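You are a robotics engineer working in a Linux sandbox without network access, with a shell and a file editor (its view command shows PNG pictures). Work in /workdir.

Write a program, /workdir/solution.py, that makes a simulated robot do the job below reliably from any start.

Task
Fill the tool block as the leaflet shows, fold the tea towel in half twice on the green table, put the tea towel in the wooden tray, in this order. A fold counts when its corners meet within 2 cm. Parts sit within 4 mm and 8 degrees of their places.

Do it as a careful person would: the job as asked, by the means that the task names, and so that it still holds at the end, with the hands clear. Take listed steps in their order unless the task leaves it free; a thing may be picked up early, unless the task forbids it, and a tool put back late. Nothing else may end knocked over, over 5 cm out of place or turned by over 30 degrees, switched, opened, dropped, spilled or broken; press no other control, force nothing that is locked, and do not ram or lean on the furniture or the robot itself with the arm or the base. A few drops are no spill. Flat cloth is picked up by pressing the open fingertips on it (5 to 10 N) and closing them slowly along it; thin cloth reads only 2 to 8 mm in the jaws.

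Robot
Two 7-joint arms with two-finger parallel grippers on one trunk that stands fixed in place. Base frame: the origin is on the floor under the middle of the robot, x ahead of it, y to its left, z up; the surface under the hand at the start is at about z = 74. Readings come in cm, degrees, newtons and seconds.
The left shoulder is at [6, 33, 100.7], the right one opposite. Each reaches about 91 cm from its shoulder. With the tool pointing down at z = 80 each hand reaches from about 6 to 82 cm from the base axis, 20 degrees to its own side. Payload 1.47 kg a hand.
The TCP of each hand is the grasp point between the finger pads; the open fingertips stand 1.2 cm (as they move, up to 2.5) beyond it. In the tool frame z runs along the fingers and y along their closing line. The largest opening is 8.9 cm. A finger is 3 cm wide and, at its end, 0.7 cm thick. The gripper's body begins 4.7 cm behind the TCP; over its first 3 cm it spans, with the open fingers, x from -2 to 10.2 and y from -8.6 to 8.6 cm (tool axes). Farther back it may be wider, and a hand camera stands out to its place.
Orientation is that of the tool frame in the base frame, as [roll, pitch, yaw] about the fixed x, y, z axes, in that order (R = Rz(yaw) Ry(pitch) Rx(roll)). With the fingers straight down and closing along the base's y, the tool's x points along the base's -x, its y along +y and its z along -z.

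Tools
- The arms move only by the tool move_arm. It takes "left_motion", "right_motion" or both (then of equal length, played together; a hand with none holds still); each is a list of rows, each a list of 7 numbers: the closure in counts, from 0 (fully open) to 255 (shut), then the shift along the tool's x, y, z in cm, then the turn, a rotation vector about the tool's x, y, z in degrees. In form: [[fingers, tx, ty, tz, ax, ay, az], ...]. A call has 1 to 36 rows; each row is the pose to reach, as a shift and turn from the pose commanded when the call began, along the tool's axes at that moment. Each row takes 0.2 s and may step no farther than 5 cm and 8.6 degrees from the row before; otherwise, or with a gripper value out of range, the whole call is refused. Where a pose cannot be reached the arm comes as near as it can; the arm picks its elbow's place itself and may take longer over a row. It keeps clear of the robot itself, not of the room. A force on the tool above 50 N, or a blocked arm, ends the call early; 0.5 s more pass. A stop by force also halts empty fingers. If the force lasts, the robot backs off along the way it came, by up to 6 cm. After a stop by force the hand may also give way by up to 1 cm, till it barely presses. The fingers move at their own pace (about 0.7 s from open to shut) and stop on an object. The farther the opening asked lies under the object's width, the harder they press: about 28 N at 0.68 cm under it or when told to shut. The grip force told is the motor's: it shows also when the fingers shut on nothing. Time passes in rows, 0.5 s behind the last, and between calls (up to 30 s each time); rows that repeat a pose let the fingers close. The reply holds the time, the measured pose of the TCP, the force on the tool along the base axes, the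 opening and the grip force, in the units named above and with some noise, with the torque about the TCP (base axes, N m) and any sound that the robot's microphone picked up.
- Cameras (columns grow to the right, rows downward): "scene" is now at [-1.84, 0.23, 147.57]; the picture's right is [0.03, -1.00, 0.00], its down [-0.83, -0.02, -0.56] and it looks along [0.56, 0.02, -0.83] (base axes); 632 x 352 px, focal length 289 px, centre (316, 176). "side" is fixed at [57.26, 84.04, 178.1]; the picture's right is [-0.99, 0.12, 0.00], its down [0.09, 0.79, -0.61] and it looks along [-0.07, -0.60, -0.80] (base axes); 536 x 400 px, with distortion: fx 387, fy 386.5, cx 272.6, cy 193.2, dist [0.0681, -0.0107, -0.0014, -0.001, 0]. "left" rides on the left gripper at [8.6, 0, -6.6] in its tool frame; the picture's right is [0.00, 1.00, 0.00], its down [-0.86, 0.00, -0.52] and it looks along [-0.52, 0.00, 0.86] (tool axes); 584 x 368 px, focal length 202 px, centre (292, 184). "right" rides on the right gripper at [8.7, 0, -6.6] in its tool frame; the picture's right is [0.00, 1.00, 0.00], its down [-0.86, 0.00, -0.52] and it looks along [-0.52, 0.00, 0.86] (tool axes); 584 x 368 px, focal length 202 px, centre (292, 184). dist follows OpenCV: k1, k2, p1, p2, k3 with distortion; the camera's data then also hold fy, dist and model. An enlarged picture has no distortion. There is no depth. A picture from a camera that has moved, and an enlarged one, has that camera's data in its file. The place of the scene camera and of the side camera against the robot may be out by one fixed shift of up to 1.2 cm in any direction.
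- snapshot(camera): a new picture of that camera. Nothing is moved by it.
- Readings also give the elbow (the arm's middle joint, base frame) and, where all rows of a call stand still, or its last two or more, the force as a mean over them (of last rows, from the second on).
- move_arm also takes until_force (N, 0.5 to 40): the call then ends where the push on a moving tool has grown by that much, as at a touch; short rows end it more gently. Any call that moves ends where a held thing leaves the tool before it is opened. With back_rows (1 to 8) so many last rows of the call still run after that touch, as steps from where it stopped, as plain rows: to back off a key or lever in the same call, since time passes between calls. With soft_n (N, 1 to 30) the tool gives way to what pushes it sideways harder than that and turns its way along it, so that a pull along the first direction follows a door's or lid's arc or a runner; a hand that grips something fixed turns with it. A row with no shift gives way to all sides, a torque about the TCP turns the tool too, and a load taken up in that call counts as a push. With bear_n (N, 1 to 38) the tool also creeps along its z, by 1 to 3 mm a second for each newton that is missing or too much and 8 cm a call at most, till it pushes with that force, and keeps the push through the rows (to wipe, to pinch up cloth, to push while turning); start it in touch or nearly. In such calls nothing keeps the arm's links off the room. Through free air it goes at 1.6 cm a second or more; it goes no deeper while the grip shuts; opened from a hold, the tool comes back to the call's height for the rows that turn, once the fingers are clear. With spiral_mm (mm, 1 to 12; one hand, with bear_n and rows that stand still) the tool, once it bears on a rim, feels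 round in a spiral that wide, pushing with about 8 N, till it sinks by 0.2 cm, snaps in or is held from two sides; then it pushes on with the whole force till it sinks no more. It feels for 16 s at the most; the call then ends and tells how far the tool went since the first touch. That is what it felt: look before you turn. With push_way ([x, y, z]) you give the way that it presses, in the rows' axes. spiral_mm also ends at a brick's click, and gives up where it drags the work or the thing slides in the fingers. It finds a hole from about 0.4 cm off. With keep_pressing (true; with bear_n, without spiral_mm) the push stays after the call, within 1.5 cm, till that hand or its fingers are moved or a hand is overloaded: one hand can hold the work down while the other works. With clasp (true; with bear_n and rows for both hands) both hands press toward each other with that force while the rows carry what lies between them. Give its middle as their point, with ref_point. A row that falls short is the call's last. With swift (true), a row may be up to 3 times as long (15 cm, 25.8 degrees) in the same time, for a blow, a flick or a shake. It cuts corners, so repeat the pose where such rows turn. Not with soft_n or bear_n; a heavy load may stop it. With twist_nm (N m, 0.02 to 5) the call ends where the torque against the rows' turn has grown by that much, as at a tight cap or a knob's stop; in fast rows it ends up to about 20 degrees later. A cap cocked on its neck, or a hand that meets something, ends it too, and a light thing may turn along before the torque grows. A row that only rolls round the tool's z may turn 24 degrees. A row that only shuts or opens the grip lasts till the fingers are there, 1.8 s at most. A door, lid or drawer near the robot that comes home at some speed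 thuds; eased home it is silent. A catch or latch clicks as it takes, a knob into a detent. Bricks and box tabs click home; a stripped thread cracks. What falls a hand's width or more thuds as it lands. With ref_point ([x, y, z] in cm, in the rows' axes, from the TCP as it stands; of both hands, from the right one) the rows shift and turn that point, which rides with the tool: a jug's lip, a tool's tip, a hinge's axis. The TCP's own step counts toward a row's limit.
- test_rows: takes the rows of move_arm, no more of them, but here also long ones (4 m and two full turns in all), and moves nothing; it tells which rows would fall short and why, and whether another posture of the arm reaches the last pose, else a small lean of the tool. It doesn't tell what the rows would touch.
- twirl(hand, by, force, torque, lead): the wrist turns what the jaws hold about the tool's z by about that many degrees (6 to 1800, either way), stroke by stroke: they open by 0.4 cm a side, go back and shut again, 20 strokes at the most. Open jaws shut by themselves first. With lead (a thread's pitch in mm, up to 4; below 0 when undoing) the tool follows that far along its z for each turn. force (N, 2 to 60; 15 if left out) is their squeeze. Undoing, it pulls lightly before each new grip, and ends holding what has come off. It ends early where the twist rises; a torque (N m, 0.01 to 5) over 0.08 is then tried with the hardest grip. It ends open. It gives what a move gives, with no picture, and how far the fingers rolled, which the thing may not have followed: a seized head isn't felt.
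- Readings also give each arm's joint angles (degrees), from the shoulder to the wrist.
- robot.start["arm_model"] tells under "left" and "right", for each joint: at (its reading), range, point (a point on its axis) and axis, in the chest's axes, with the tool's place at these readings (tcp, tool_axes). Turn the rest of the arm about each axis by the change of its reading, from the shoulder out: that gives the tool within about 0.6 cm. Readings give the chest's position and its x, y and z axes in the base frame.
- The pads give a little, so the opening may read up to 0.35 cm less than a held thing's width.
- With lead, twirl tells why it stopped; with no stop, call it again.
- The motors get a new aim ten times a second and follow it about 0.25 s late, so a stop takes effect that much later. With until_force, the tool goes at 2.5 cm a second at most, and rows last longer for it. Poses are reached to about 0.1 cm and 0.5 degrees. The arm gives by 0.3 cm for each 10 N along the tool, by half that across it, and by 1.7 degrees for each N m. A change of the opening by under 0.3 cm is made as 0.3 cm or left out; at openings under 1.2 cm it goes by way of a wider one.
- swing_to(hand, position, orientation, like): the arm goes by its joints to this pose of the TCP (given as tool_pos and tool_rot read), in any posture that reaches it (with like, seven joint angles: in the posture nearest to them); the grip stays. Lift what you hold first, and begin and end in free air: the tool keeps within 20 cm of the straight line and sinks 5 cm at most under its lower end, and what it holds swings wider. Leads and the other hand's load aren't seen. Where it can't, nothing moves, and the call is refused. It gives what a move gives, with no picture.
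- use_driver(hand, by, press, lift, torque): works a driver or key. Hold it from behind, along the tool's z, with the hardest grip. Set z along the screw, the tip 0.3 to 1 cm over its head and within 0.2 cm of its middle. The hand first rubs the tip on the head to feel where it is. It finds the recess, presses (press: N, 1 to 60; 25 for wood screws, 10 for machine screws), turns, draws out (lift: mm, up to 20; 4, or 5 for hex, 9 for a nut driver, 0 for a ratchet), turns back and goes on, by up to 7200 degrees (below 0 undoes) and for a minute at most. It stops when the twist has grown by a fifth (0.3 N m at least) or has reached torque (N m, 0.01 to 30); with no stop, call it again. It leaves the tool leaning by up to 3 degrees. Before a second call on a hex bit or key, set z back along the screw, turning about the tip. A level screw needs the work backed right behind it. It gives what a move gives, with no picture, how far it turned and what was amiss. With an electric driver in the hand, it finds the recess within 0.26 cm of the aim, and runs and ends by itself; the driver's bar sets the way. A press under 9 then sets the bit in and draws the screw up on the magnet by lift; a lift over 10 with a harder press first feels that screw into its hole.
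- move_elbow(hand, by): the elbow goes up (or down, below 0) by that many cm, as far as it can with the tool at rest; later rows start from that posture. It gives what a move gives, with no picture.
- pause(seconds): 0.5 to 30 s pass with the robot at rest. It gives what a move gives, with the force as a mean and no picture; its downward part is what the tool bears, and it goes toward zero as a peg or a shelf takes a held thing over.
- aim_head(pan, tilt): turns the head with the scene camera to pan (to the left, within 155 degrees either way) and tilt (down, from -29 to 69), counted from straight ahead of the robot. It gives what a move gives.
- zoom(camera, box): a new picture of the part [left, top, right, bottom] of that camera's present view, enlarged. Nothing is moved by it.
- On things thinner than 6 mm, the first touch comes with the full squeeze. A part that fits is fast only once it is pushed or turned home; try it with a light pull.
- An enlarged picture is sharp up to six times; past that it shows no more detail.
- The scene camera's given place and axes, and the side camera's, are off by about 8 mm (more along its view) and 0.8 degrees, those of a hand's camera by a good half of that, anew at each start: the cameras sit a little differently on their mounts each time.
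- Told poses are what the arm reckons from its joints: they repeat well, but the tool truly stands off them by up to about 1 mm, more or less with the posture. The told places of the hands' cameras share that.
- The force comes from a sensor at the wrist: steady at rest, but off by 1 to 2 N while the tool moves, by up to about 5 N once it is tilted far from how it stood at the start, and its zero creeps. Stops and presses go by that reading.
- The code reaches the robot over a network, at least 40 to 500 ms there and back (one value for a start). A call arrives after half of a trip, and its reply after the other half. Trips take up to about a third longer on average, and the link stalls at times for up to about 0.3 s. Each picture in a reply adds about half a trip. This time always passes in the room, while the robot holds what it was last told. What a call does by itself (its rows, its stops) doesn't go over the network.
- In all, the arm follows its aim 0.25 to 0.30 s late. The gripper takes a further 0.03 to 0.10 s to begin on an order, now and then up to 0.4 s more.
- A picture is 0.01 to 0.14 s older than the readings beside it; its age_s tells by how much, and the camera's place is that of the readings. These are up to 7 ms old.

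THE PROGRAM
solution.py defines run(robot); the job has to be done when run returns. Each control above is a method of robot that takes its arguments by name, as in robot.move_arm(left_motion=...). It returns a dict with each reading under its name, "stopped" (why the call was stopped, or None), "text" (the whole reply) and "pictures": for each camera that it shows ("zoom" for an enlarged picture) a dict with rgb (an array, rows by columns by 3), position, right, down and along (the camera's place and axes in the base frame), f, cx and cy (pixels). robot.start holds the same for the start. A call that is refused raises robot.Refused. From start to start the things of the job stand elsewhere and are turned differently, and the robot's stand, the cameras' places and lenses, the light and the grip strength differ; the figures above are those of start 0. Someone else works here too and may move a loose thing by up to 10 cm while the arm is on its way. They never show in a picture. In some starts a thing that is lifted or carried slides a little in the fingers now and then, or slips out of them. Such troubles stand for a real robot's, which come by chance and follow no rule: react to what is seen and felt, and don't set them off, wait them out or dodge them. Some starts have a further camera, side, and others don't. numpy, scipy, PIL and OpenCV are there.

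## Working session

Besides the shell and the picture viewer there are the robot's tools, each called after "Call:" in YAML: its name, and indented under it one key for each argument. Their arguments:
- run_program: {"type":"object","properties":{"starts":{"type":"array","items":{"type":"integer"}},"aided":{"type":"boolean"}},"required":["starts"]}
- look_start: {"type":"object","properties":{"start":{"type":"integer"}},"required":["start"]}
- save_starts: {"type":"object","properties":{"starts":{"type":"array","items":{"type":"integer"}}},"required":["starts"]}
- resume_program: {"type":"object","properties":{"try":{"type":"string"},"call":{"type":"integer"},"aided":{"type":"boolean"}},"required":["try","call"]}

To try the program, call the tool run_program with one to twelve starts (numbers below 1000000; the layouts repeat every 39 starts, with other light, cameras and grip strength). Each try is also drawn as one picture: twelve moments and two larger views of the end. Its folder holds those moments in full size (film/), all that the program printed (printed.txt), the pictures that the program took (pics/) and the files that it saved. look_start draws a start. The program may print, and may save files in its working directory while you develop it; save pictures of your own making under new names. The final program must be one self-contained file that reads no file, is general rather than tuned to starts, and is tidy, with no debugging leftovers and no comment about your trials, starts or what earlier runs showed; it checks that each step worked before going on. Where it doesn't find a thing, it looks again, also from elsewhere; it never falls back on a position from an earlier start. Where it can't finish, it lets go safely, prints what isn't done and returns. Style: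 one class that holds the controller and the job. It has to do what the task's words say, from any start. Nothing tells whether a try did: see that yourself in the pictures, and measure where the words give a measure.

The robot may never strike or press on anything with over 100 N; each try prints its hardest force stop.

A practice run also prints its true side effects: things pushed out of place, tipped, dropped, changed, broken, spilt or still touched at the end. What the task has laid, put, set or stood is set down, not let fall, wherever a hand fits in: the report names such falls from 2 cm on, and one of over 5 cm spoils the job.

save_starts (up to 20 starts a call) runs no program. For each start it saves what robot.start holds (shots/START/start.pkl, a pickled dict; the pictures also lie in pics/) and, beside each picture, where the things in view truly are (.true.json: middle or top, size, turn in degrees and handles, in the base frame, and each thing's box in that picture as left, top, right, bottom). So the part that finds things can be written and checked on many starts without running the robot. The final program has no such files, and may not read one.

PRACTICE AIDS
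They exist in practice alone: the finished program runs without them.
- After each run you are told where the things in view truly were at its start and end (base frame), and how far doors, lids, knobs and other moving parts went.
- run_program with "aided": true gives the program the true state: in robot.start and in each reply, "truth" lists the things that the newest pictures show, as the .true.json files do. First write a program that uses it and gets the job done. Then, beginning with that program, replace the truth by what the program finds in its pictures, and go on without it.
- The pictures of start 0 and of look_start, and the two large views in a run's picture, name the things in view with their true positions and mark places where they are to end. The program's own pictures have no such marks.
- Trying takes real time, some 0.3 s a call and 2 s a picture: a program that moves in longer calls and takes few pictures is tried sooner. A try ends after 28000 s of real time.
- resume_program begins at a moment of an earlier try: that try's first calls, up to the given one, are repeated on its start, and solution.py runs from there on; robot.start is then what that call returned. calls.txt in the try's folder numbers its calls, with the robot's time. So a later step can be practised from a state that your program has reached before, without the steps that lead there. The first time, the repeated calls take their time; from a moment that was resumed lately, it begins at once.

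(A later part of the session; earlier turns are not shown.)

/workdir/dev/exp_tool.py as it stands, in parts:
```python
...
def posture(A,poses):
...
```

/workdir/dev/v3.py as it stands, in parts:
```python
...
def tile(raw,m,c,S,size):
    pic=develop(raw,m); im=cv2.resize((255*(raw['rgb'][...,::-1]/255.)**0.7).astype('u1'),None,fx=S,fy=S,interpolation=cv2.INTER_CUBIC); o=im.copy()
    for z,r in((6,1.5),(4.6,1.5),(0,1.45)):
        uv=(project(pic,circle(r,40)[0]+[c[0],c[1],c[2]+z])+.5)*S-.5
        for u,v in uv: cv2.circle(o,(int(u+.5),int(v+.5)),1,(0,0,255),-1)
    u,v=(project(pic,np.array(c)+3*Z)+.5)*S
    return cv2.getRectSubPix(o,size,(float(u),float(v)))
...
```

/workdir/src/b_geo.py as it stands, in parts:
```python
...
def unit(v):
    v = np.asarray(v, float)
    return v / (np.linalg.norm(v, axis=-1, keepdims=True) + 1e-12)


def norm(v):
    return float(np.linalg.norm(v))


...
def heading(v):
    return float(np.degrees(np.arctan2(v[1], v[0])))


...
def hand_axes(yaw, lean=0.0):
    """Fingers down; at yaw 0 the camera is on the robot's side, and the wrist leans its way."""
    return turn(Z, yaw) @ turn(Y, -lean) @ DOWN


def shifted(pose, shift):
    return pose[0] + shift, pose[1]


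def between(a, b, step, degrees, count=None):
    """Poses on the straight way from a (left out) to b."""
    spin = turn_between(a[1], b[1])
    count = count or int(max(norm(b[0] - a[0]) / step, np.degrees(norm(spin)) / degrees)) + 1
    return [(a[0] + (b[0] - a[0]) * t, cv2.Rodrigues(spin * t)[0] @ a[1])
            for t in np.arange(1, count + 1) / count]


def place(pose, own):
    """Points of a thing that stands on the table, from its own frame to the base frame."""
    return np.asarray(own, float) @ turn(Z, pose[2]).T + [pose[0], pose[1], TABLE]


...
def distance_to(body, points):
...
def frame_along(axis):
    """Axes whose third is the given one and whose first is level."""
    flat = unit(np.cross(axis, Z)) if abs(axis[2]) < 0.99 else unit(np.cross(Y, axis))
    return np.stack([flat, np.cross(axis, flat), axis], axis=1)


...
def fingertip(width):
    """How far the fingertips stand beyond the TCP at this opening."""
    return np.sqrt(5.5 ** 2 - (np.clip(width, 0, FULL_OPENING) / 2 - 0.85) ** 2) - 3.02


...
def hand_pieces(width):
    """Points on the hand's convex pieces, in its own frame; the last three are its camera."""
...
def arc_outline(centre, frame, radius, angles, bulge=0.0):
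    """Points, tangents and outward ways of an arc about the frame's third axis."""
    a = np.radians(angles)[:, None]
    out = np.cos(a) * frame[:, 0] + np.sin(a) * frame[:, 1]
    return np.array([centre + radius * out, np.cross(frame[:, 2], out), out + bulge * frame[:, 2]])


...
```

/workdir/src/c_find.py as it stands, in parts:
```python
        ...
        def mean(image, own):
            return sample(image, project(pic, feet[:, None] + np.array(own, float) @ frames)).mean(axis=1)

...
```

```bash
cd /workdir && cat dev/exp_tool.py dev/evalfind.py && cat shots/0/pics/000_left.true.json | head -c 5000
```

```text
import pickle
HOLE={'spade':-9.2,'rake':-4.6,'tamper':0,'brush':4.6,'dibber':9.2}
VH={'gravel':-9.2,'sand':-4.6,'charcoal':0,'chalk':4.6,'bark':9.2}
LEN={'spade':15.2,'rake':14.2,'tamper':14.2,'brush':14.8,'dibber':15.0}
def follow(A,q,poses):
    qs=[q]
    for (p0,R0),(p1,R1) in zip(poses,poses[1:]):
        d=Rot.from_matrix(R0.T@R1).as_rotvec(); n=int(max(np.linalg.norm(p1-p0)/4,np.linalg.norm(d)/0.15))+1
        for i in range(1,n+1):
            q,e=A.ik(q,p0+(p1-p0)*i/n,R0@Rot.from_rotvec(d*i/n).as_matrix(),it=5)
            if e>3e-3: return None
            qs.append(q)
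    return np.array(qs)
def posture(A,poses):
    best=None; rng=np.random.default_rng(0)
    for k in range(24):
        q=np.radians([rng.uniform(-90,120),rng.uniform(-50,30),rng.uniform(-90,60),110,0,70,rng.uniform(-150,150)])
        q,e=A.ik(q,*poses[0])
        if e>1e-3: continue
        qs=follow(A,q,poses)
        if qs is None: continue
        m=np.degrees(np.minimum(qs-A.lim[:,0],A.lim[:,1]-qs).min()); ez=min(A.fk(x)[2][3][2] for x in qs)
        c=min(m,25)+ez*0.5
        if best is None or c>best[0]: best=(c,m,ez,qs)
    print('posture',np.round(best[1:3]),np.round(np.degrees(best[3][[0,-1]])).tolist())
    return best[3][0]
def run(robot):
    b=B(robot); A=Arm(robot.start,'left'); log=[]
    T={t['name']:t for t in robot.start['truth']}
    def rec(tag,box=None):
        r=robot.zoom(camera='left',box=box) if box else robot.snapshot(camera='left')
        log.append(dict(tag=tag,pic=list(r['pictures'].values())[0],pose=b.pose('left'),w=b.r['left_width'],truth=r.get('truth')))
        T.update({t['name']:t for t in r['truth']})
    def swing(poses):
        q=posture(A,poses); p,R=poses[0]
        b.r=robot.swing_to(hand='left',position=list(map(float,p)),orientation=list(map(float,Rot.from_matrix(R).as_euler('xyz',degrees=True))),like=list(map(float,np.degrees(q))))
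        b.cmd['left']=(p,R); b.show('left','swung')
    blk=T['tool block']; Rb=rv(Z,blk['yaw']); cb=np.array(blk['centre'])
    ya=(blk['yaw']+180)%180-90; Rf=rv(Z,ya)
    for name,al in (('spade',50),('brush',45)):
        t=T['little '+name]; a=np.radians(t['yaw']); u=np.array([np.sin(a),-np.cos(a),0])
        end=np.array(t['centre'])-u*LEN[name]/2; end[2]=74.75
        z=-(np.sin(np.radians(al))*u+np.cos(np.radians(al))*Z); y=np.cross(u,Z)*-1; x=np.cross(y,z)
        R=np.array([x,y,z]).T; 
        corner=np.array([-1.6,0,tip(1.5)])
        p=end+6.8*u+[0,0,-0.62]-R@corner
        H=cb+Rb@[HOLE[name],2.55,2]
        eh=R.T@(end-p); uh=R.T@u
        R2=Rf@rv(Y,-(90-al))@DOWN; print('axis',R2@uh,R[:,0])
        p2=H+[0,0,1.0]-R2@eh
        mid=(p+[0,0,9],R)
        poses=[(p+[0,0,10],R),(p,R),(p+[0,0,6],R),(p2+Rf@[-6,0,2],R2),(p2,R2),(p2-[0,0,4],R2)]
        swing(poses)
        b.go('left',poses[0]+(cnt(3.4),),(p+[0,0,1],R)); rec(name+' hover')
        b.go('left',(p-[0,0,0.5],R),step=0.15,until_force=3); b.show('left','touch'); print('planned',p)
        b.go('left',(b.pose('left')[0]+[0,0,0.12],R)); p=b.cmd['left'][0]; eh=R.T@(end-p); p2=H+[0,0,1.0]-R2@eh
        b.go('left',(p,R,cnt(1.9)),(p,R,255)); b.show('left','grip'); rec(name+' grip'); 
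        b.go('left',(p+[0,0,6],R),(p2+Rf@[-6,0,2],R2),(p2,R2),(p2,R2),step=3); b.show('left','pre'); rec(name+' pre'); print(T['little '+name],H)
        b.go('left',(p2-[0,0,4.6],R2),step=0.3,until_force=5); b.show('left','in'); print('depth',p2[2]-1-b.pose('left')[0][2]); rec(name+' in')
        pp=b.cmd['left'][0]
        b.go('left',(pp,R2,cnt(2.8)),(pp-R2[:,2]*7,R2),step=2); rec(name+' out');  print(T['little '+name])
    for name,be in (('bark',0),):
        t=T[name+' vial']; c=np.array(t['centre'])
        R=rv(Z,10)@rv(Y,-be)@DOWN; p=c+[0,0,3-1.9]+Z*tip(3)
        H=cb+Rb@[VH[name],-1.75,2]; R2=Rf@rv(Y,-be)@DOWN; p2=H+[0,0,1]+(p-c+3*Z)
        poses=[(p+[0,0,14],R),(p,R),(p+[0,0,17],R),(p2+[0,0,12],R2),(p2,R2),(p2-[0,0,4],R2)]
        b.go('left',(b.cmd['left'][0]+[0,0,12],b.cmd['left'][1]))
        swing(poses)
        b.go('left',poses[0]+(cnt(5),),(p+[0,0,4],R)); rec(name+' hover')
        b.go('left',(p,R),(p,R),(p,R,255)); b.show('left','grip'); rec(name+' grip')
        b.go('left',*poses[2:5],(p2,R2)); rec(name+' pre'); print(T[name+' vial'],H)
        b.go('left',(p2-[0,0,4.6],R2),step=0.3,until_force=5); b.show('left','in'); print('depth',p2[2]-1-b.pose('left')[0][2]); rec(name+' in')
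        pp=b.cmd['left'][0]
        b.go('left',(pp,R2,cnt(3.8)),(pp+Z*10,R2),step=2); rec(name+' out');  print(T[name+' vial'])
    pickle.dump(log,open('log.pkl','wb'))
import pickle,sys,time,json
exec(''.join(open(f'src/{f}.py').read() for f in('a_head','b_geo','c_find')))
np.set_printoptions(precision=2,suppress=True,linewidth=200)
T=pickle.load(open('dev/truth.pkl','rb'))
LEN={'spade':15.2,'rake':14.2,'tamper':14.2,'brush':14.8,'dibber':15.0}
from collections import defaultdict
E=defaultdict(list); tm=defaultdict(float)
def timed(f,*a):
    t=time.time(); r=f(*a); tm[f.__name__]+=time.time()-t; return r
for i in range(40):
    s=pickle.load(open(f'shots/{i}/start.pkl','rb')); t=T[i]; out=[]
    for h in HANDS:
        pose=(np.array(s[h+'_tool_pos']),Rotation.from_euler('xyz',s[h+'_tool_rot'],degrees=True).as_matrix())
        m=timed(fit_mount,develop(s['pictures'][h],np.zeros(6)),pose,s[h+'_width'])
        if m is None: print(i,h,'no mount'); continue
        pic=timed(develop,s['pictures'][h],m)
        for piece in hand_pieces(8.9)[:-3]: pic.free*=1-silhouette(pic,pose[0]+piece@pose[1].T,0.15)
        tb=t['green table_top']['top']; e=timed(find_table,pic)
        for k,v,tr in(('near',e[0],tb[0]-39),('right',e[1],tb[1]-59)):
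            if v is not None: E[k].append([v-tr]); out+=[f'{h} {k} {v-tr:.1f}'] if abs(v-tr)>1.2 else []
        lf,sc=timed(find_leaflet,pic,tb[0]-39)
        if lf is not None:
            E['leafscore'].append([sc])
            if 'tool block leaflet' in t:
                L=t['tool block leaflet']; E['leaf'].append(lf-[*L['centre'][:2],L['yaw']+90]); out.append(f'{h} leaf {E["leaf"][-1]} {sc:.2f}')
        b=timed(search_block,pic); b=b if b is None else timed(fit_block,pic,b)
        B=t['tool block']; bt=np.array([*B['centre'][:2],B['yaw']])
        if b is not None:
            d=np.r_[b[:2]-bt[:2],wrap(b[2]-bt[2]),b[3]]; E['block'+h].append(d); out+=[f'{h} block {d}'] if norm(d[:2])>.8 or abs(d[2])>2 else []
        elif h=='left': out.append('no block')
        tr=timed(find_tray,pic,b); W=t['wooden tray_top']
        if tr is not None: d=np.r_[tr[:2]-W['top'][:2],wrap(tr[2]-W['yaw']-90,180)]; E['tray'].append(d); out+=[f'{h} tray {d}'] if norm(d[:2])>1 else []
        def allowed(p):
            p=np.asarray(p); ok=within_footprint(np.array([tb[0],tb[1],0]),np.array(TABLE_SIZE),p)&~within_footprint(bt,BLOCK_SIZE,p,.5)&~within_footprint(np.array([*W['top'][:2],W['yaw']+90]),TRAY_SIZE,p,.5)
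            return ok if lf is None else ok&~within_footprint(lf,LEAFLET_SIZE,p,.3)
        for c,n in TOOLS.items():
            r=timed(find_tool,pic,c,allowed); q=t['little '+n]
            if r is None: out+=[f'no {n}'] if h=='left' else []; continue
            d=np.r_[(r[0]+r[1]*LEN[n]/2-q['centre'])[:2],wrap(heading(r[1])+90-q['yaw'])]; E['tool'+h].append(d); out+=[f'{h} {n} {d}'] if norm(d[:2])>.9 or abs(d[2])>3 else []
        V=timed(find_vials,pic,VIALS,allowed,colour_map(pic,'green'))
        for c,f in V.items():
            d=(f-t[VIALS[c]]['centre'])[:2]; E['vial'+h].append(d); E[c].append(d); out+=[f'{h} {c} {d}'] if norm(d)>1.2 else []
    if out: print(i,'; '.join(out))
for k,v in E.items(): v=np.array(v); print(k,len(v),np.median(v,0),np.percentile(abs(v),90,axis=0))
print({k:round(v/80,3) for k,v in tm.items()})
{"time_s": 0.0, "things": [{"name": "tool block", "centre": [59.5, 33.7, 76.0], "size": [24.0, 9.2, 4.0], "yaw": 89.0, "tilt": 0, "foot_top_z": [74.0, 78.0], "box": [287, 174, 397, 216]}, {"name": "little spade", "centre": [41.1, 30.8, 74.7], "size": [2.2, 1.5, 15.2], "yaw": -174.0, "tilt": 90, "foot_top_z": [74.0, 75.5], "box": [294, 104, 372, 122]}, {"name": "little rake", "centre": [29.5, 25.2, 74.7], "size": [2.4, 1.5, 14.2], "yaw": -180.0, "tilt": 90, "foot_top_z": [74.0, 75.5], "box": [263, 32, 351, 50]}, {"name": "little tamper", "centre": [45.3, 33.1, 74.7], "size": [1.5, 1.5, 14.2], "yaw": -180.0, "tilt": 90, "foot_top_z": [74.0, 75.5], "box": [307, 131, 378, 139]}, {"name": "little brush", "centre": [35.3, 31.6, 74.7], "size": [1.6, 1.5, 14.8], "yaw": 179.0, "tilt": 90, "foot_top_z": [74.0, 75.5], "box": [300, 75, 383, 86]}, {"name": "little dibber", "centre": [50.7, 32.6, 74.7], "size": [1.5, 1.5, 15.0], "yaw": 167.0, "tilt": 90, "foot_top_z":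 [74.0, 75.5], "box": [302, 148, 368, 166]}, {"name": "gravel vial", "centre": [66.4, 6.8, 77.0], "size": [3.0, 3.0, 6.0], "yaw": 146.0, "tilt": 0, "foot_top_z": [74.0, 80.0], "box": [219, 208, 236, 233]}, {"name": "sand vial", "centre": [83.0, -2.7, 77.0], "size": [3.0, 3.0, 6.0], "yaw": 166.0, "tilt": 0, "foot_top_z": [74.0, 80.0], "box": [204, 252, 213, 268]}, {"name": "charcoal vial", "centre": [67.6, -9.2, 77.0], "size": [3.0, 3.0, 6.0], "yaw": -148.0, "tilt": 0, "foot_top_z": [74.0, 80.0], "box": [153, 213, 177, 237]}, {"name": "chalk vial", "centre": [84.6, 5.7, 77.0], "size": [3.0, 3.0, 6.0], "yaw": 20.0, "tilt": 0, "foot_top_z": [74.0, 80.0], "box": [227, 256, 241, 279]}, {"name": "bark vial", "centre": [64.5, 16.8, 77.0], "size": [3.0, 3.0, 6.0], "yaw": -86.0, "tilt": 0, "foot_top_z": [74.0, 80.0], "box": [260, 203, 274, 227]}, {"name": "tea towel", "centre": [42.8, -4.6, 74.1], "corners": [[28.1, 14.7, 74.1], [28.8, -25.6, 74.1], [56.9, -24.7, 74.1], [56.2, 15.5, 74.1]], "top_z": 74.3, "own_corners": [[28.8, -25.6, 74.1], [56.9, -24.7, 74.1], [56.2, 15.5, 74.1], [28.1, 14.7, 74.1]], "lies_open": 1.0, "box": [0, 31, 261, 184]}, {"name": "green table", "top": [66.5, 0.0, 74.0], "size": [118.0, 78.0], "yaw": 90.0}, {"name": "wooden tray", "top": [58.4, -40.9, 74.5], "size": [18.4, 24.4], "yaw": 70.0}, {"name": "wooden tray", "centre": [58.4, -40.9, 75.4], "size": [20.0, 26.0, 2.8], "yaw": -110.0, "tilt": 0, "foot_top_z": [74.0, 76.8], "box": [0, 137, 82, 241]}]}
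```

View /workdir/start0/pics/000_side.png

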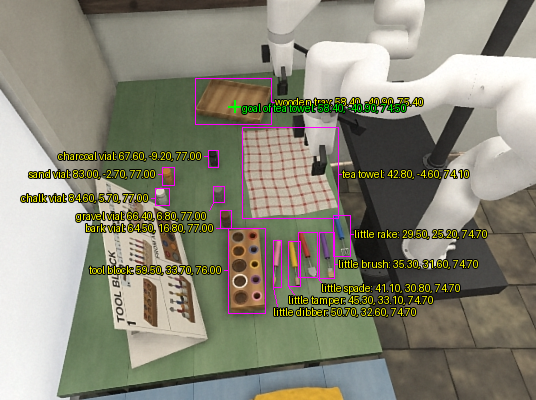

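View /workdir/start0/pics/000_left.png

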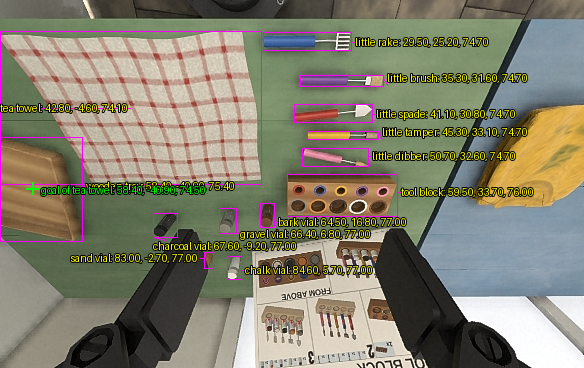

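View /workdir/start0/pics/000_scene.png

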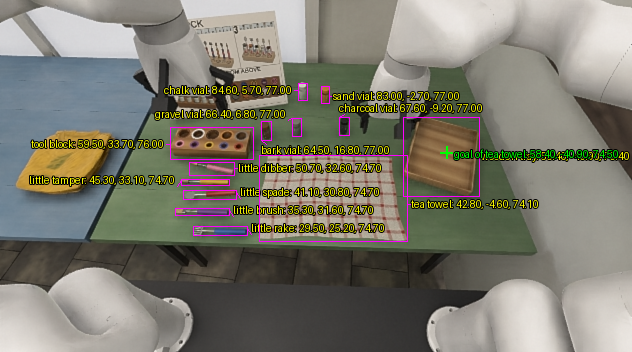

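```bash
cd /workdir && cat > dev/v4.py <<'E'
import pickle,cv2,numpy as np
L=pickle.load(open('runs/008_start0/log.pkl','rb'))
D={e['tag']:e for e in L}
ims=[cv2.resize(D[t]['pic']['rgb'][20:320,142:442],None,fx=1.5,fy=1.5,interpolation=cv2.INTER_CUBIC) for t in('spade hover','spade pre','spade out','bark hover','bark grip','bark pre')]
cv2.imwrite('view/a.png',np.vstack([np.hstack(ims[:3]),np.hstack(ims[3:])])[...,::-1])
T=pickle.load(open('dev/truth.pkl','rb'))
import collections
d=[];P=[]
for i in range(39):
    s=pickle.load(open(f'shots/{i}/start.pkl','rb')); P.append(s['left_tool_pos']+s['right_tool_pos']+s['left_joint angles'][:3])
    for n,t in T[i].items():
        if 'vial' in n: c=t['centre']; d.append((np.hypot(c[0]-6,c[1]-33),np.hypot(c[0]-6,c[1]+33)))
d=np.array(d); print([(k,(d[:,0]>k).sum()) for k in(65,70,73,80,84,87,89)],len(d),d.min(1).max())
print(np.min(P,0),np.max(P,0))
print(s['arm_model']['left'])
E
python dev/v4.py
```

```text
[(65, np.int64(134)), (70, np.int64(98)), (73, np.int64(68)), (80, np.int64(38)), (84, np.int64(22)), (87, np.int64(8)), (89, np.int64(5))] 195 83.20606949015198
[ 35.92  10.17  99.01  31.2  -48.12  99.34 -59.4  -50.2  -91.8 ] [ 55.92  44.5  109.99  59.47   3.17 109.93 119.6   -7.6   39.  ]
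{'at': [37.42, -22.48, -15.81, 123.9, -6.11, 77.92, -155.92], 'range': [[-175.0, 175.0], [-116.0, 118.0], [-175.0, 175.0], [-3.0, 181.0], [-175.0, 175.0], [-95.0, 178.0], [-175.0, 175.0]], 'point': [[6.0, 33.0, 0.0], [6.0, 33.0, 0.0], [-2.9, 39.81, 27.07], [1.68, 38.11, 29.0], [34.07, 24.56, 29.35], [34.07, 24.56, 29.35], [41.01, 21.47, 19.65]], 'axis': [[0.0, 0.0, -1.0], [0.6076, 0.7942, 0.0], [0.3037, -0.2324, -0.924], [0.3847, 0.9172, -0.1042], [-0.8929, 0.3983, 0.2099], [0.4074, 0.9133, -0.0001], [0.0006, -0.0002, 1.0]], 'slides': [False, False, False, False, False, False, False], 'tcp': [41.0, 21.47, 4.67], 'tool_axes': [[-1.0, -0.0008, 0.0006], [-0.0008, 1.0, 0.0002], [-0.0006, 0.0002, -1.0]]}
```

View /workdir/view/a.png

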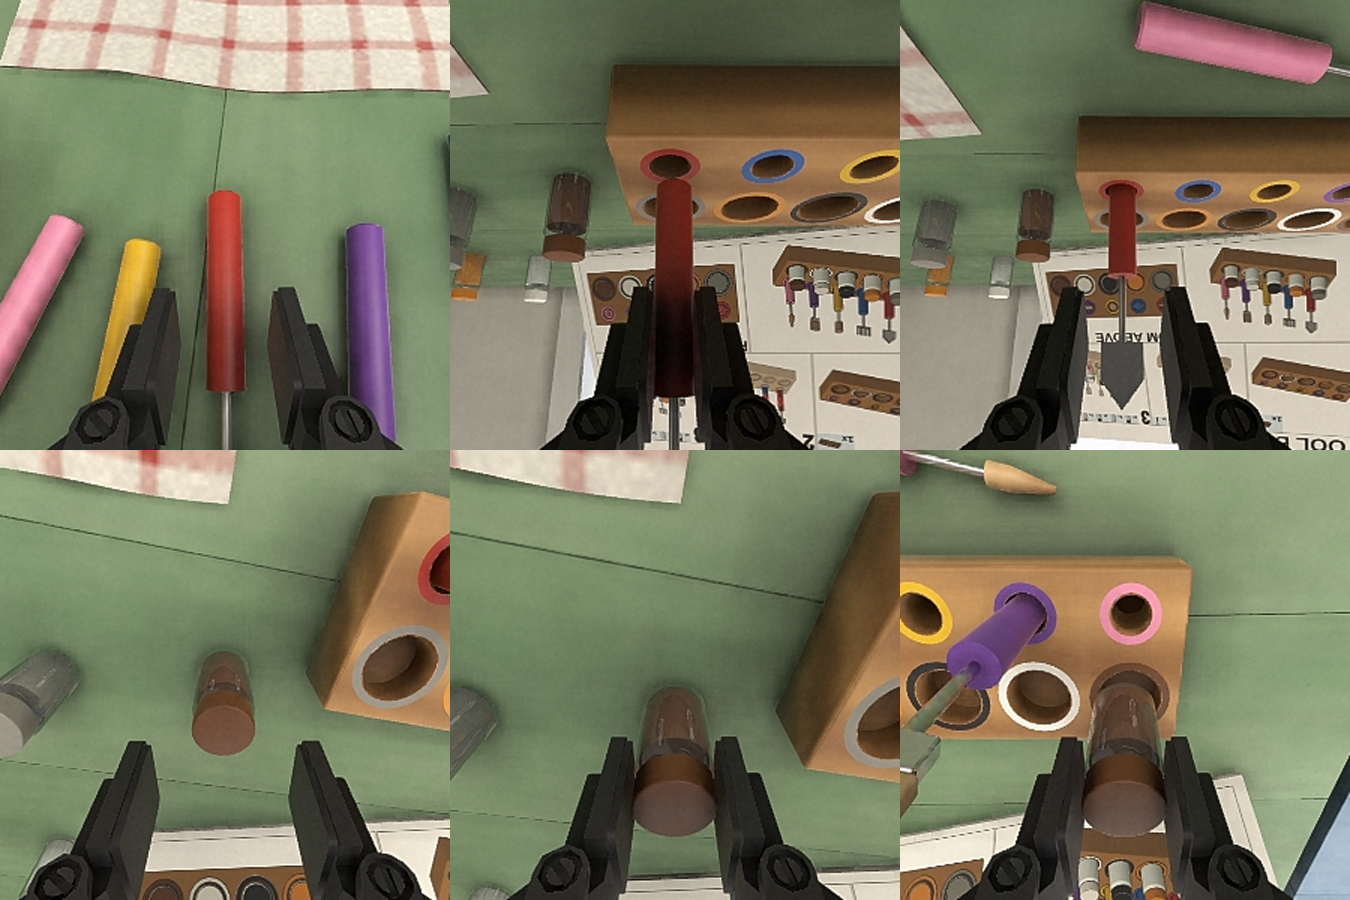

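```bash
cd /workdir && cat > src/d_arm.py <<'E'


# ------------------------------------------------------------------------------ arms and grasps

def arm_chain(start, hand):
    model, chest = start["arm_model"][hand], np.array(start["chest position"])
    axes = unit(model["axis"])
    cross = np.array([np.cross(np.eye(3), axis) for axis in axes])
    return Record(rest=np.radians(model["at"]), limits=np.radians(model["range"]), axes=axes, cross=cross,
                  cross2=cross @ cross, points=model["point"] + chest, tcp=model["tcp"] + chest,
                  tool=np.transpose(model["tool_axes"]), side=1 if hand == "left" else -1)


def forward(arm, joints):
    """For each row of joint angles: the TCP, the hand's axes, and each joint's place and axis."""
    change = (joints - arm.rest)[..., None, None]
    turns = np.eye(3) + np.sin(change) * arm.cross + (1 - np.cos(change)) * arm.cross2
    rotation, shift, points, axes = np.tile(np.eye(3), (len(joints), 1, 1)), 0, [], []
    for k in range(7):
        points.append(rotation @ arm.points[k] + shift)
        axes.append(rotation @ arm.axes[k])
        rotation = rotation @ turns[:, k]
        shift = points[-1] - rotation @ arm.points[k]
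    return rotation @ arm.tcp + shift, rotation @ arm.tool, np.stack(points, 1), np.stack(axes, 1)


def inverse(arm, joints, pose, rounds):
    """Each row of joint angles brought to the pose by the least change, and whether it got there."""
    for _ in range(rounds):
        tcp, rotation, points, axes = forward(arm, joints)
        spin = Rotation.from_matrix(pose[1] @ rotation.transpose(0, 2, 1)).as_rotvec()
        error = np.hstack([(pose[0] - tcp) / 30, spin])
        slopes = np.concatenate([np.cross(axes, tcp[:, None] - points) / 30, axes], axis=2)
        step = (slopes @ np.linalg.solve(slopes.transpose(0, 2, 1) @ slopes + 1e-4 * np.eye(6), error[..., None]))[..., 0]
        step *= 0.4 / np.maximum(abs(step).max(axis=1, keepdims=True), 0.4)
        joints = np.clip(joints + step, *arm.limits.T)
    return joints, np.linalg.norm(error, axis=1) < 0.02


def joint_room(arm, joints):
    """Degrees left to the nearest joint limit; an elbow near full stretch counts as one."""
    room = np.minimum(joints - arm.limits[:, 0], arm.limits[:, 1] - joints).min(axis=-1)
    return np.minimum(np.degrees(room), np.degrees(joints[..., 3]) - 32)


def follow(arm, joints, poses):
    """The joint paths along the poses, from those rows of joint angles that can follow them."""
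    paths = joints[:, None]
    least = np.minimum(joint_room(arm, joints) - 0.5, 6)
    for pose in dense(poses, 4, 8)[1:]:
        joints, good = inverse(arm, paths[:, -1], pose, 3)
        good &= (joint_room(arm, joints) > least) & (abs(joints - paths[:, -1]).max(axis=1) < 0.4)
        paths, least = np.concatenate([paths, joints[:, None]], axis=1)[good], least[good]
        if not len(paths):
            break
    return paths


def postures(arm, poses):
    """Joint paths along the poses, elbow up, from many first postures."""
    way = np.radians(heading(poses[0][0] - arm.points[0]))
    seeds = np.array([(way - swivel, -0.3, swivel, 1.8, wrist, 1.3, roll) for swivel, wrist, roll in
                      product(np.radians(np.arange(-90, 91, 30)), (-0.8, 0.8), (-2.2, 0, 2.2))])
    joints, good = inverse(arm, seeds, poses[0], 25)
    good &= joint_room(arm, joints) > 7
    return follow(arm, joints[good], poses) if good.any() else []


def link_points(arm, joints):
    """Points along the arm from the shoulder to the wrist, for each row of joint angles."""
    points, axes = forward(arm, joints)[2:]
    forearm = points[:, 4] + axes[:, 4] * ((points[:, 3] - points[:, 4]) * axes[:, 4]).sum(axis=1, keepdims=True)
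    flange = points[:, 6] + 9.7 * axes[:, 6]
    corners = [points[:, 1], points[:, 2], points[:, 3], forearm, points[:, 4], flange, points[:, 6] + 5 * axes[:, 6]]
    return np.concatenate([np.linspace(a, b, n + 1, axis=1)[:, 1:] for a, b, n in
                           zip(corners, corners[1:], (4, 1, 1, 6, 2, 1))], axis=1)


def dense(poses, step, degrees):
    return [poses[0]] + [pose for a, b in zip(poses, poses[1:]) for pose in between(a, b, step, degrees)]


def clearance(clouds, bodies, enough=3.0):
    """The least distance from the bodies of point clouds, an array of (clouds, points, 3)."""
    middles = clouds.mean(axis=1)
    sizes = np.linalg.norm(clouds - middles[:, None], axis=2).max(axis=1)
    for body in bodies:
        near = distance_to(body, middles) - sizes < enough
        if near.any():
            enough = min(enough, distance_to(body, clouds[near]).min())
    return enough


def hand_clearance(poses, width, bodies, load=None):
    """How clear of the bodies the hand stays on its way through the poses, with a load if given."""
    pieces = hand_pieces(round(width, 1))
    groups = [np.vstack(pieces[k] for k in group) for group in ((0, 1, 2, 6, 7, 8), (3, 4, 5, 9, 10, 11), (12, 13), (14, 15, 16))]
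    if load is not None:
        groups.append(part_points(load.colour, load.foot, load.axis))
    positions, axes = map(np.array, zip(*dense(poses, 1.0, 4)))
    least = 3.0
    for points in groups:
        least = clearance(positions[:, None] + points @ axes.transpose(0, 2, 1), bodies, least)
    return least


def part_points(colour, foot, axis):
    kind = KIND[colour]
    rim = arc_outline(foot, frame_along(axis), kind.radius, np.arange(0, 360, 45))[0]
    return np.vstack([rim + s * axis for s in np.linspace(0, kind.length, 12)])


def load_of(colour, pose, foot, axis):
    """A part as the hand at this pose holds it: its foot and axis in the hand's frame."""
    return Record(colour=colour, foot=(foot - pose[0]) @ pose[1] * (1, 0, 1), axis=unit(axis @ pose[1] * (1, 0, 1)))


def upright_lean(load):
    return float(np.degrees(np.arctan2(-load.axis[0], -load.axis[2])))


def pose_for(load, foot, yaw, lean):
    """The hand's pose that has the load's foot at this place."""
    axes = hand_axes(yaw, lean)
    return foot - axes @ load.foot, axes


def grasp_pose(colour, foot, axis, yaw, lean):
    """The hand's pose that takes a part: a standing one by its upper half, a lying one from the table up."""
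    kind, slant = KIND[colour], abs(np.sin(np.radians(lean)))
    if axis[2] > 0.7:
        tip = foot + axis * (3.4 if kind is VIAL else 5.8) + hand_axes(yaw) @ X * (0.0 if kind is VIAL else 0.3)
    else:
        tip = foot + axis * (3.3 if kind is VIAL else 5.8)
        tip[2] = TABLE + kind.radius - 0.62 * kind.radius / TOOL.radius + 1.6 * slant
    axes = hand_axes(yaw, lean)
    return tip - axes[:, 2] * fingertip(2 * kind.radius), axes


def grasp_angles(colour, axis, outward):
    """The (yaw, lean) pairs that can take a part, likeliest first; outward is its heading from the shoulder."""
    if axis[2] < 0.7:
        return [(heading(axis), lean) for lean in (-47, -52, -42, 0, -25)] + [(heading(-axis), 0)]
    leans = (0, 15, 30, 40, 48) if KIND[colour] is VIAL else (43,)
    pairs = product((0, -20, 20, -40, 40, -65, 65, -90, 90, -135, 135, 180), leans)
    return [(outward + aside, lean) for aside, lean in sorted(pairs, key=lambda p: abs(p[0]) + 1.5 * p[1])]


def routes(start, goal):
    """Ways between two poses, low and short ones first."""
    for rise, back in sorted(product((0, 2, 4.5, 7, 10, 14, 19, 25), (0, 7, 15)), key=lambda p: p[0] + 0.8 * p[1]):
        level = max(start[0][2], goal[0][2]) + rise
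        first, last = (shifted(pose, (level - pose[0][2]) * Z) for pose in (start, goal))
        middle = between(first, last, 1, 1, 2)[0]
        yield [first, shifted(middle, -back * X), last, goal]


def perch(pose):
    """A place in free air near the robot, from which the arm can change its posture."""
    return np.clip(pose[0], (36, -36, TABLE + 30), (50, 42, TABLE + 30)), pose[1]
E
python - <<'E'
import pickle,numpy as np,os
os.chdir('/workdir')
src=''.join(open(f'src/{f}.py').read() for f in('a_head','b_geo','c_find','d_arm')).replace('np.vstack(pieces[k] for k in group)','np.vstack([pieces[k] for k in group])')
exec(src)
import time
np.set_printoptions(precision=1,suppress=True,linewidth=200)
for i in (0,5,9):
  s=pickle.load(open(f'shots/{i}/start.pkl','rb'))
  for h in HANDS:
    A=arm_chain(s,h); q=np.radians(s[h+'_joint angles'])[None]
    f=forward(A,q); print(f[0]-s[h+'_tool_pos'], np.degrees(q), heading(f[0][0]-A.points[0]), f[2][0,3]-s[h+'_elbow'])
print(link_points(A,q)[0], f[2][0], f[3][0])
A=arm_chain(s,'left')
t=time.time(); P=postures(A,[(np.array([40,30,85.]),hand_axes(90,-47)),(np.array([60,30,85.]),hand_axes(0,43))]); print(time.time()-t,P.shape); print(np.degrees(P[:,0]), joint_room(A,P).min(1))
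E
sed -i 's/np.vstack(pieces\[k\] for k in group)/np.vstack([pieces[k] for k in group])/' src/d_arm.py
```

```text
[[0.1 0.  0. ]] [[  36.1  -23.9  -15.1  118.    -6.1   85.1 -157.2]] -16.626729573535627 [-0.  -0.1  0.1]
[[-0. -0.  0.]] [[  83.1  -21.1  -50.4  120.1  -16.7   74.4 -140.9]] 24.892414464731814 [0. 0. 0.]
[[ 0.  -0.1  0. ]] [[  36.1  -26.   -16.2  125.2   -7.1   80.  -157.2]] -15.708331127085449 [ 0.  -0.   0.1]
[[ 0.  -0.   0.1]] [[  81.7  -27.2  -48.7  120.7  -20.5   78.7 -139.6]] 22.09618541597588 [ 0.  -0.1 -0. ]
[[-0.  0.  0.]] [[  82.8  -41.3  -46.7  122.3  -28.8   88.8 -135.1]] -16.27633606729369 [-0. -0.  0.]
[[-0. -0. -0.]] [[  31.4   -6.    -2.2  117.3   -0.2   68.7 -150.7]] 29.12973471023931 [-0.1 -0.  -0. ]
[[  5.3 -33.4 108. ]
 [  4.7 -33.8 115.3]
 [  4.  -34.2 122.6]
 [  3.4 -34.6 129.9]
 [  7.9 -32.  130.4]
 [ 10.4 -30.7 137.6]
 [ 15.  -28.1 135.5]
 [ 19.7 -25.5 133.5]
 [ 24.3 -22.9 131.4]
 [ 28.9 -20.3 129.3]
 [ 33.6 -17.7 127.3]
 [ 38.2 -15.1 125.2]
 [ 41.5 -13.2 115.5]
 [ 44.8 -11.3 105.8]
 [ 44.8 -11.3 110.5]] [[  6.  -33.  100.7]
 [  6.  -33.  100.7]
 [  3.4 -34.6 129.9]
 [  7.9 -32.  130.4]
 [ 38.2 -15.1 125.2]
 [ 38.2 -15.1 125.2]
 [ 44.9 -11.4 115.5]] [[ 0.   0.   1. ]
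 [-0.5  0.9  0. ]
 [-0.1 -0.1  1. ]
 [-0.5  0.9  0. ]
 [ 0.8  0.5 -0.4]
 [-0.5  0.9  0. ]
 [-0.   0.  -1. ]]
0.02860713005065918 (5, 16, 7)
[[  68.5  -82.4  -92.5  145.4  -43.3   60.6  -71.6]
 [  68.4  -87.3  -92.2  144.8  -47.3   63.9  -68.5]
 [  68.8  -67.7  -92.9  147.   -29.1   52.3  -82.7]
 [ -28.5    0.5    8.3  144.6   48.9   65.4 -143.8]
 [ -28.6    0.5    8.4  144.6   48.9   65.4 -143.8]] [33.6 28.7 34.   7.4  7.4]
```

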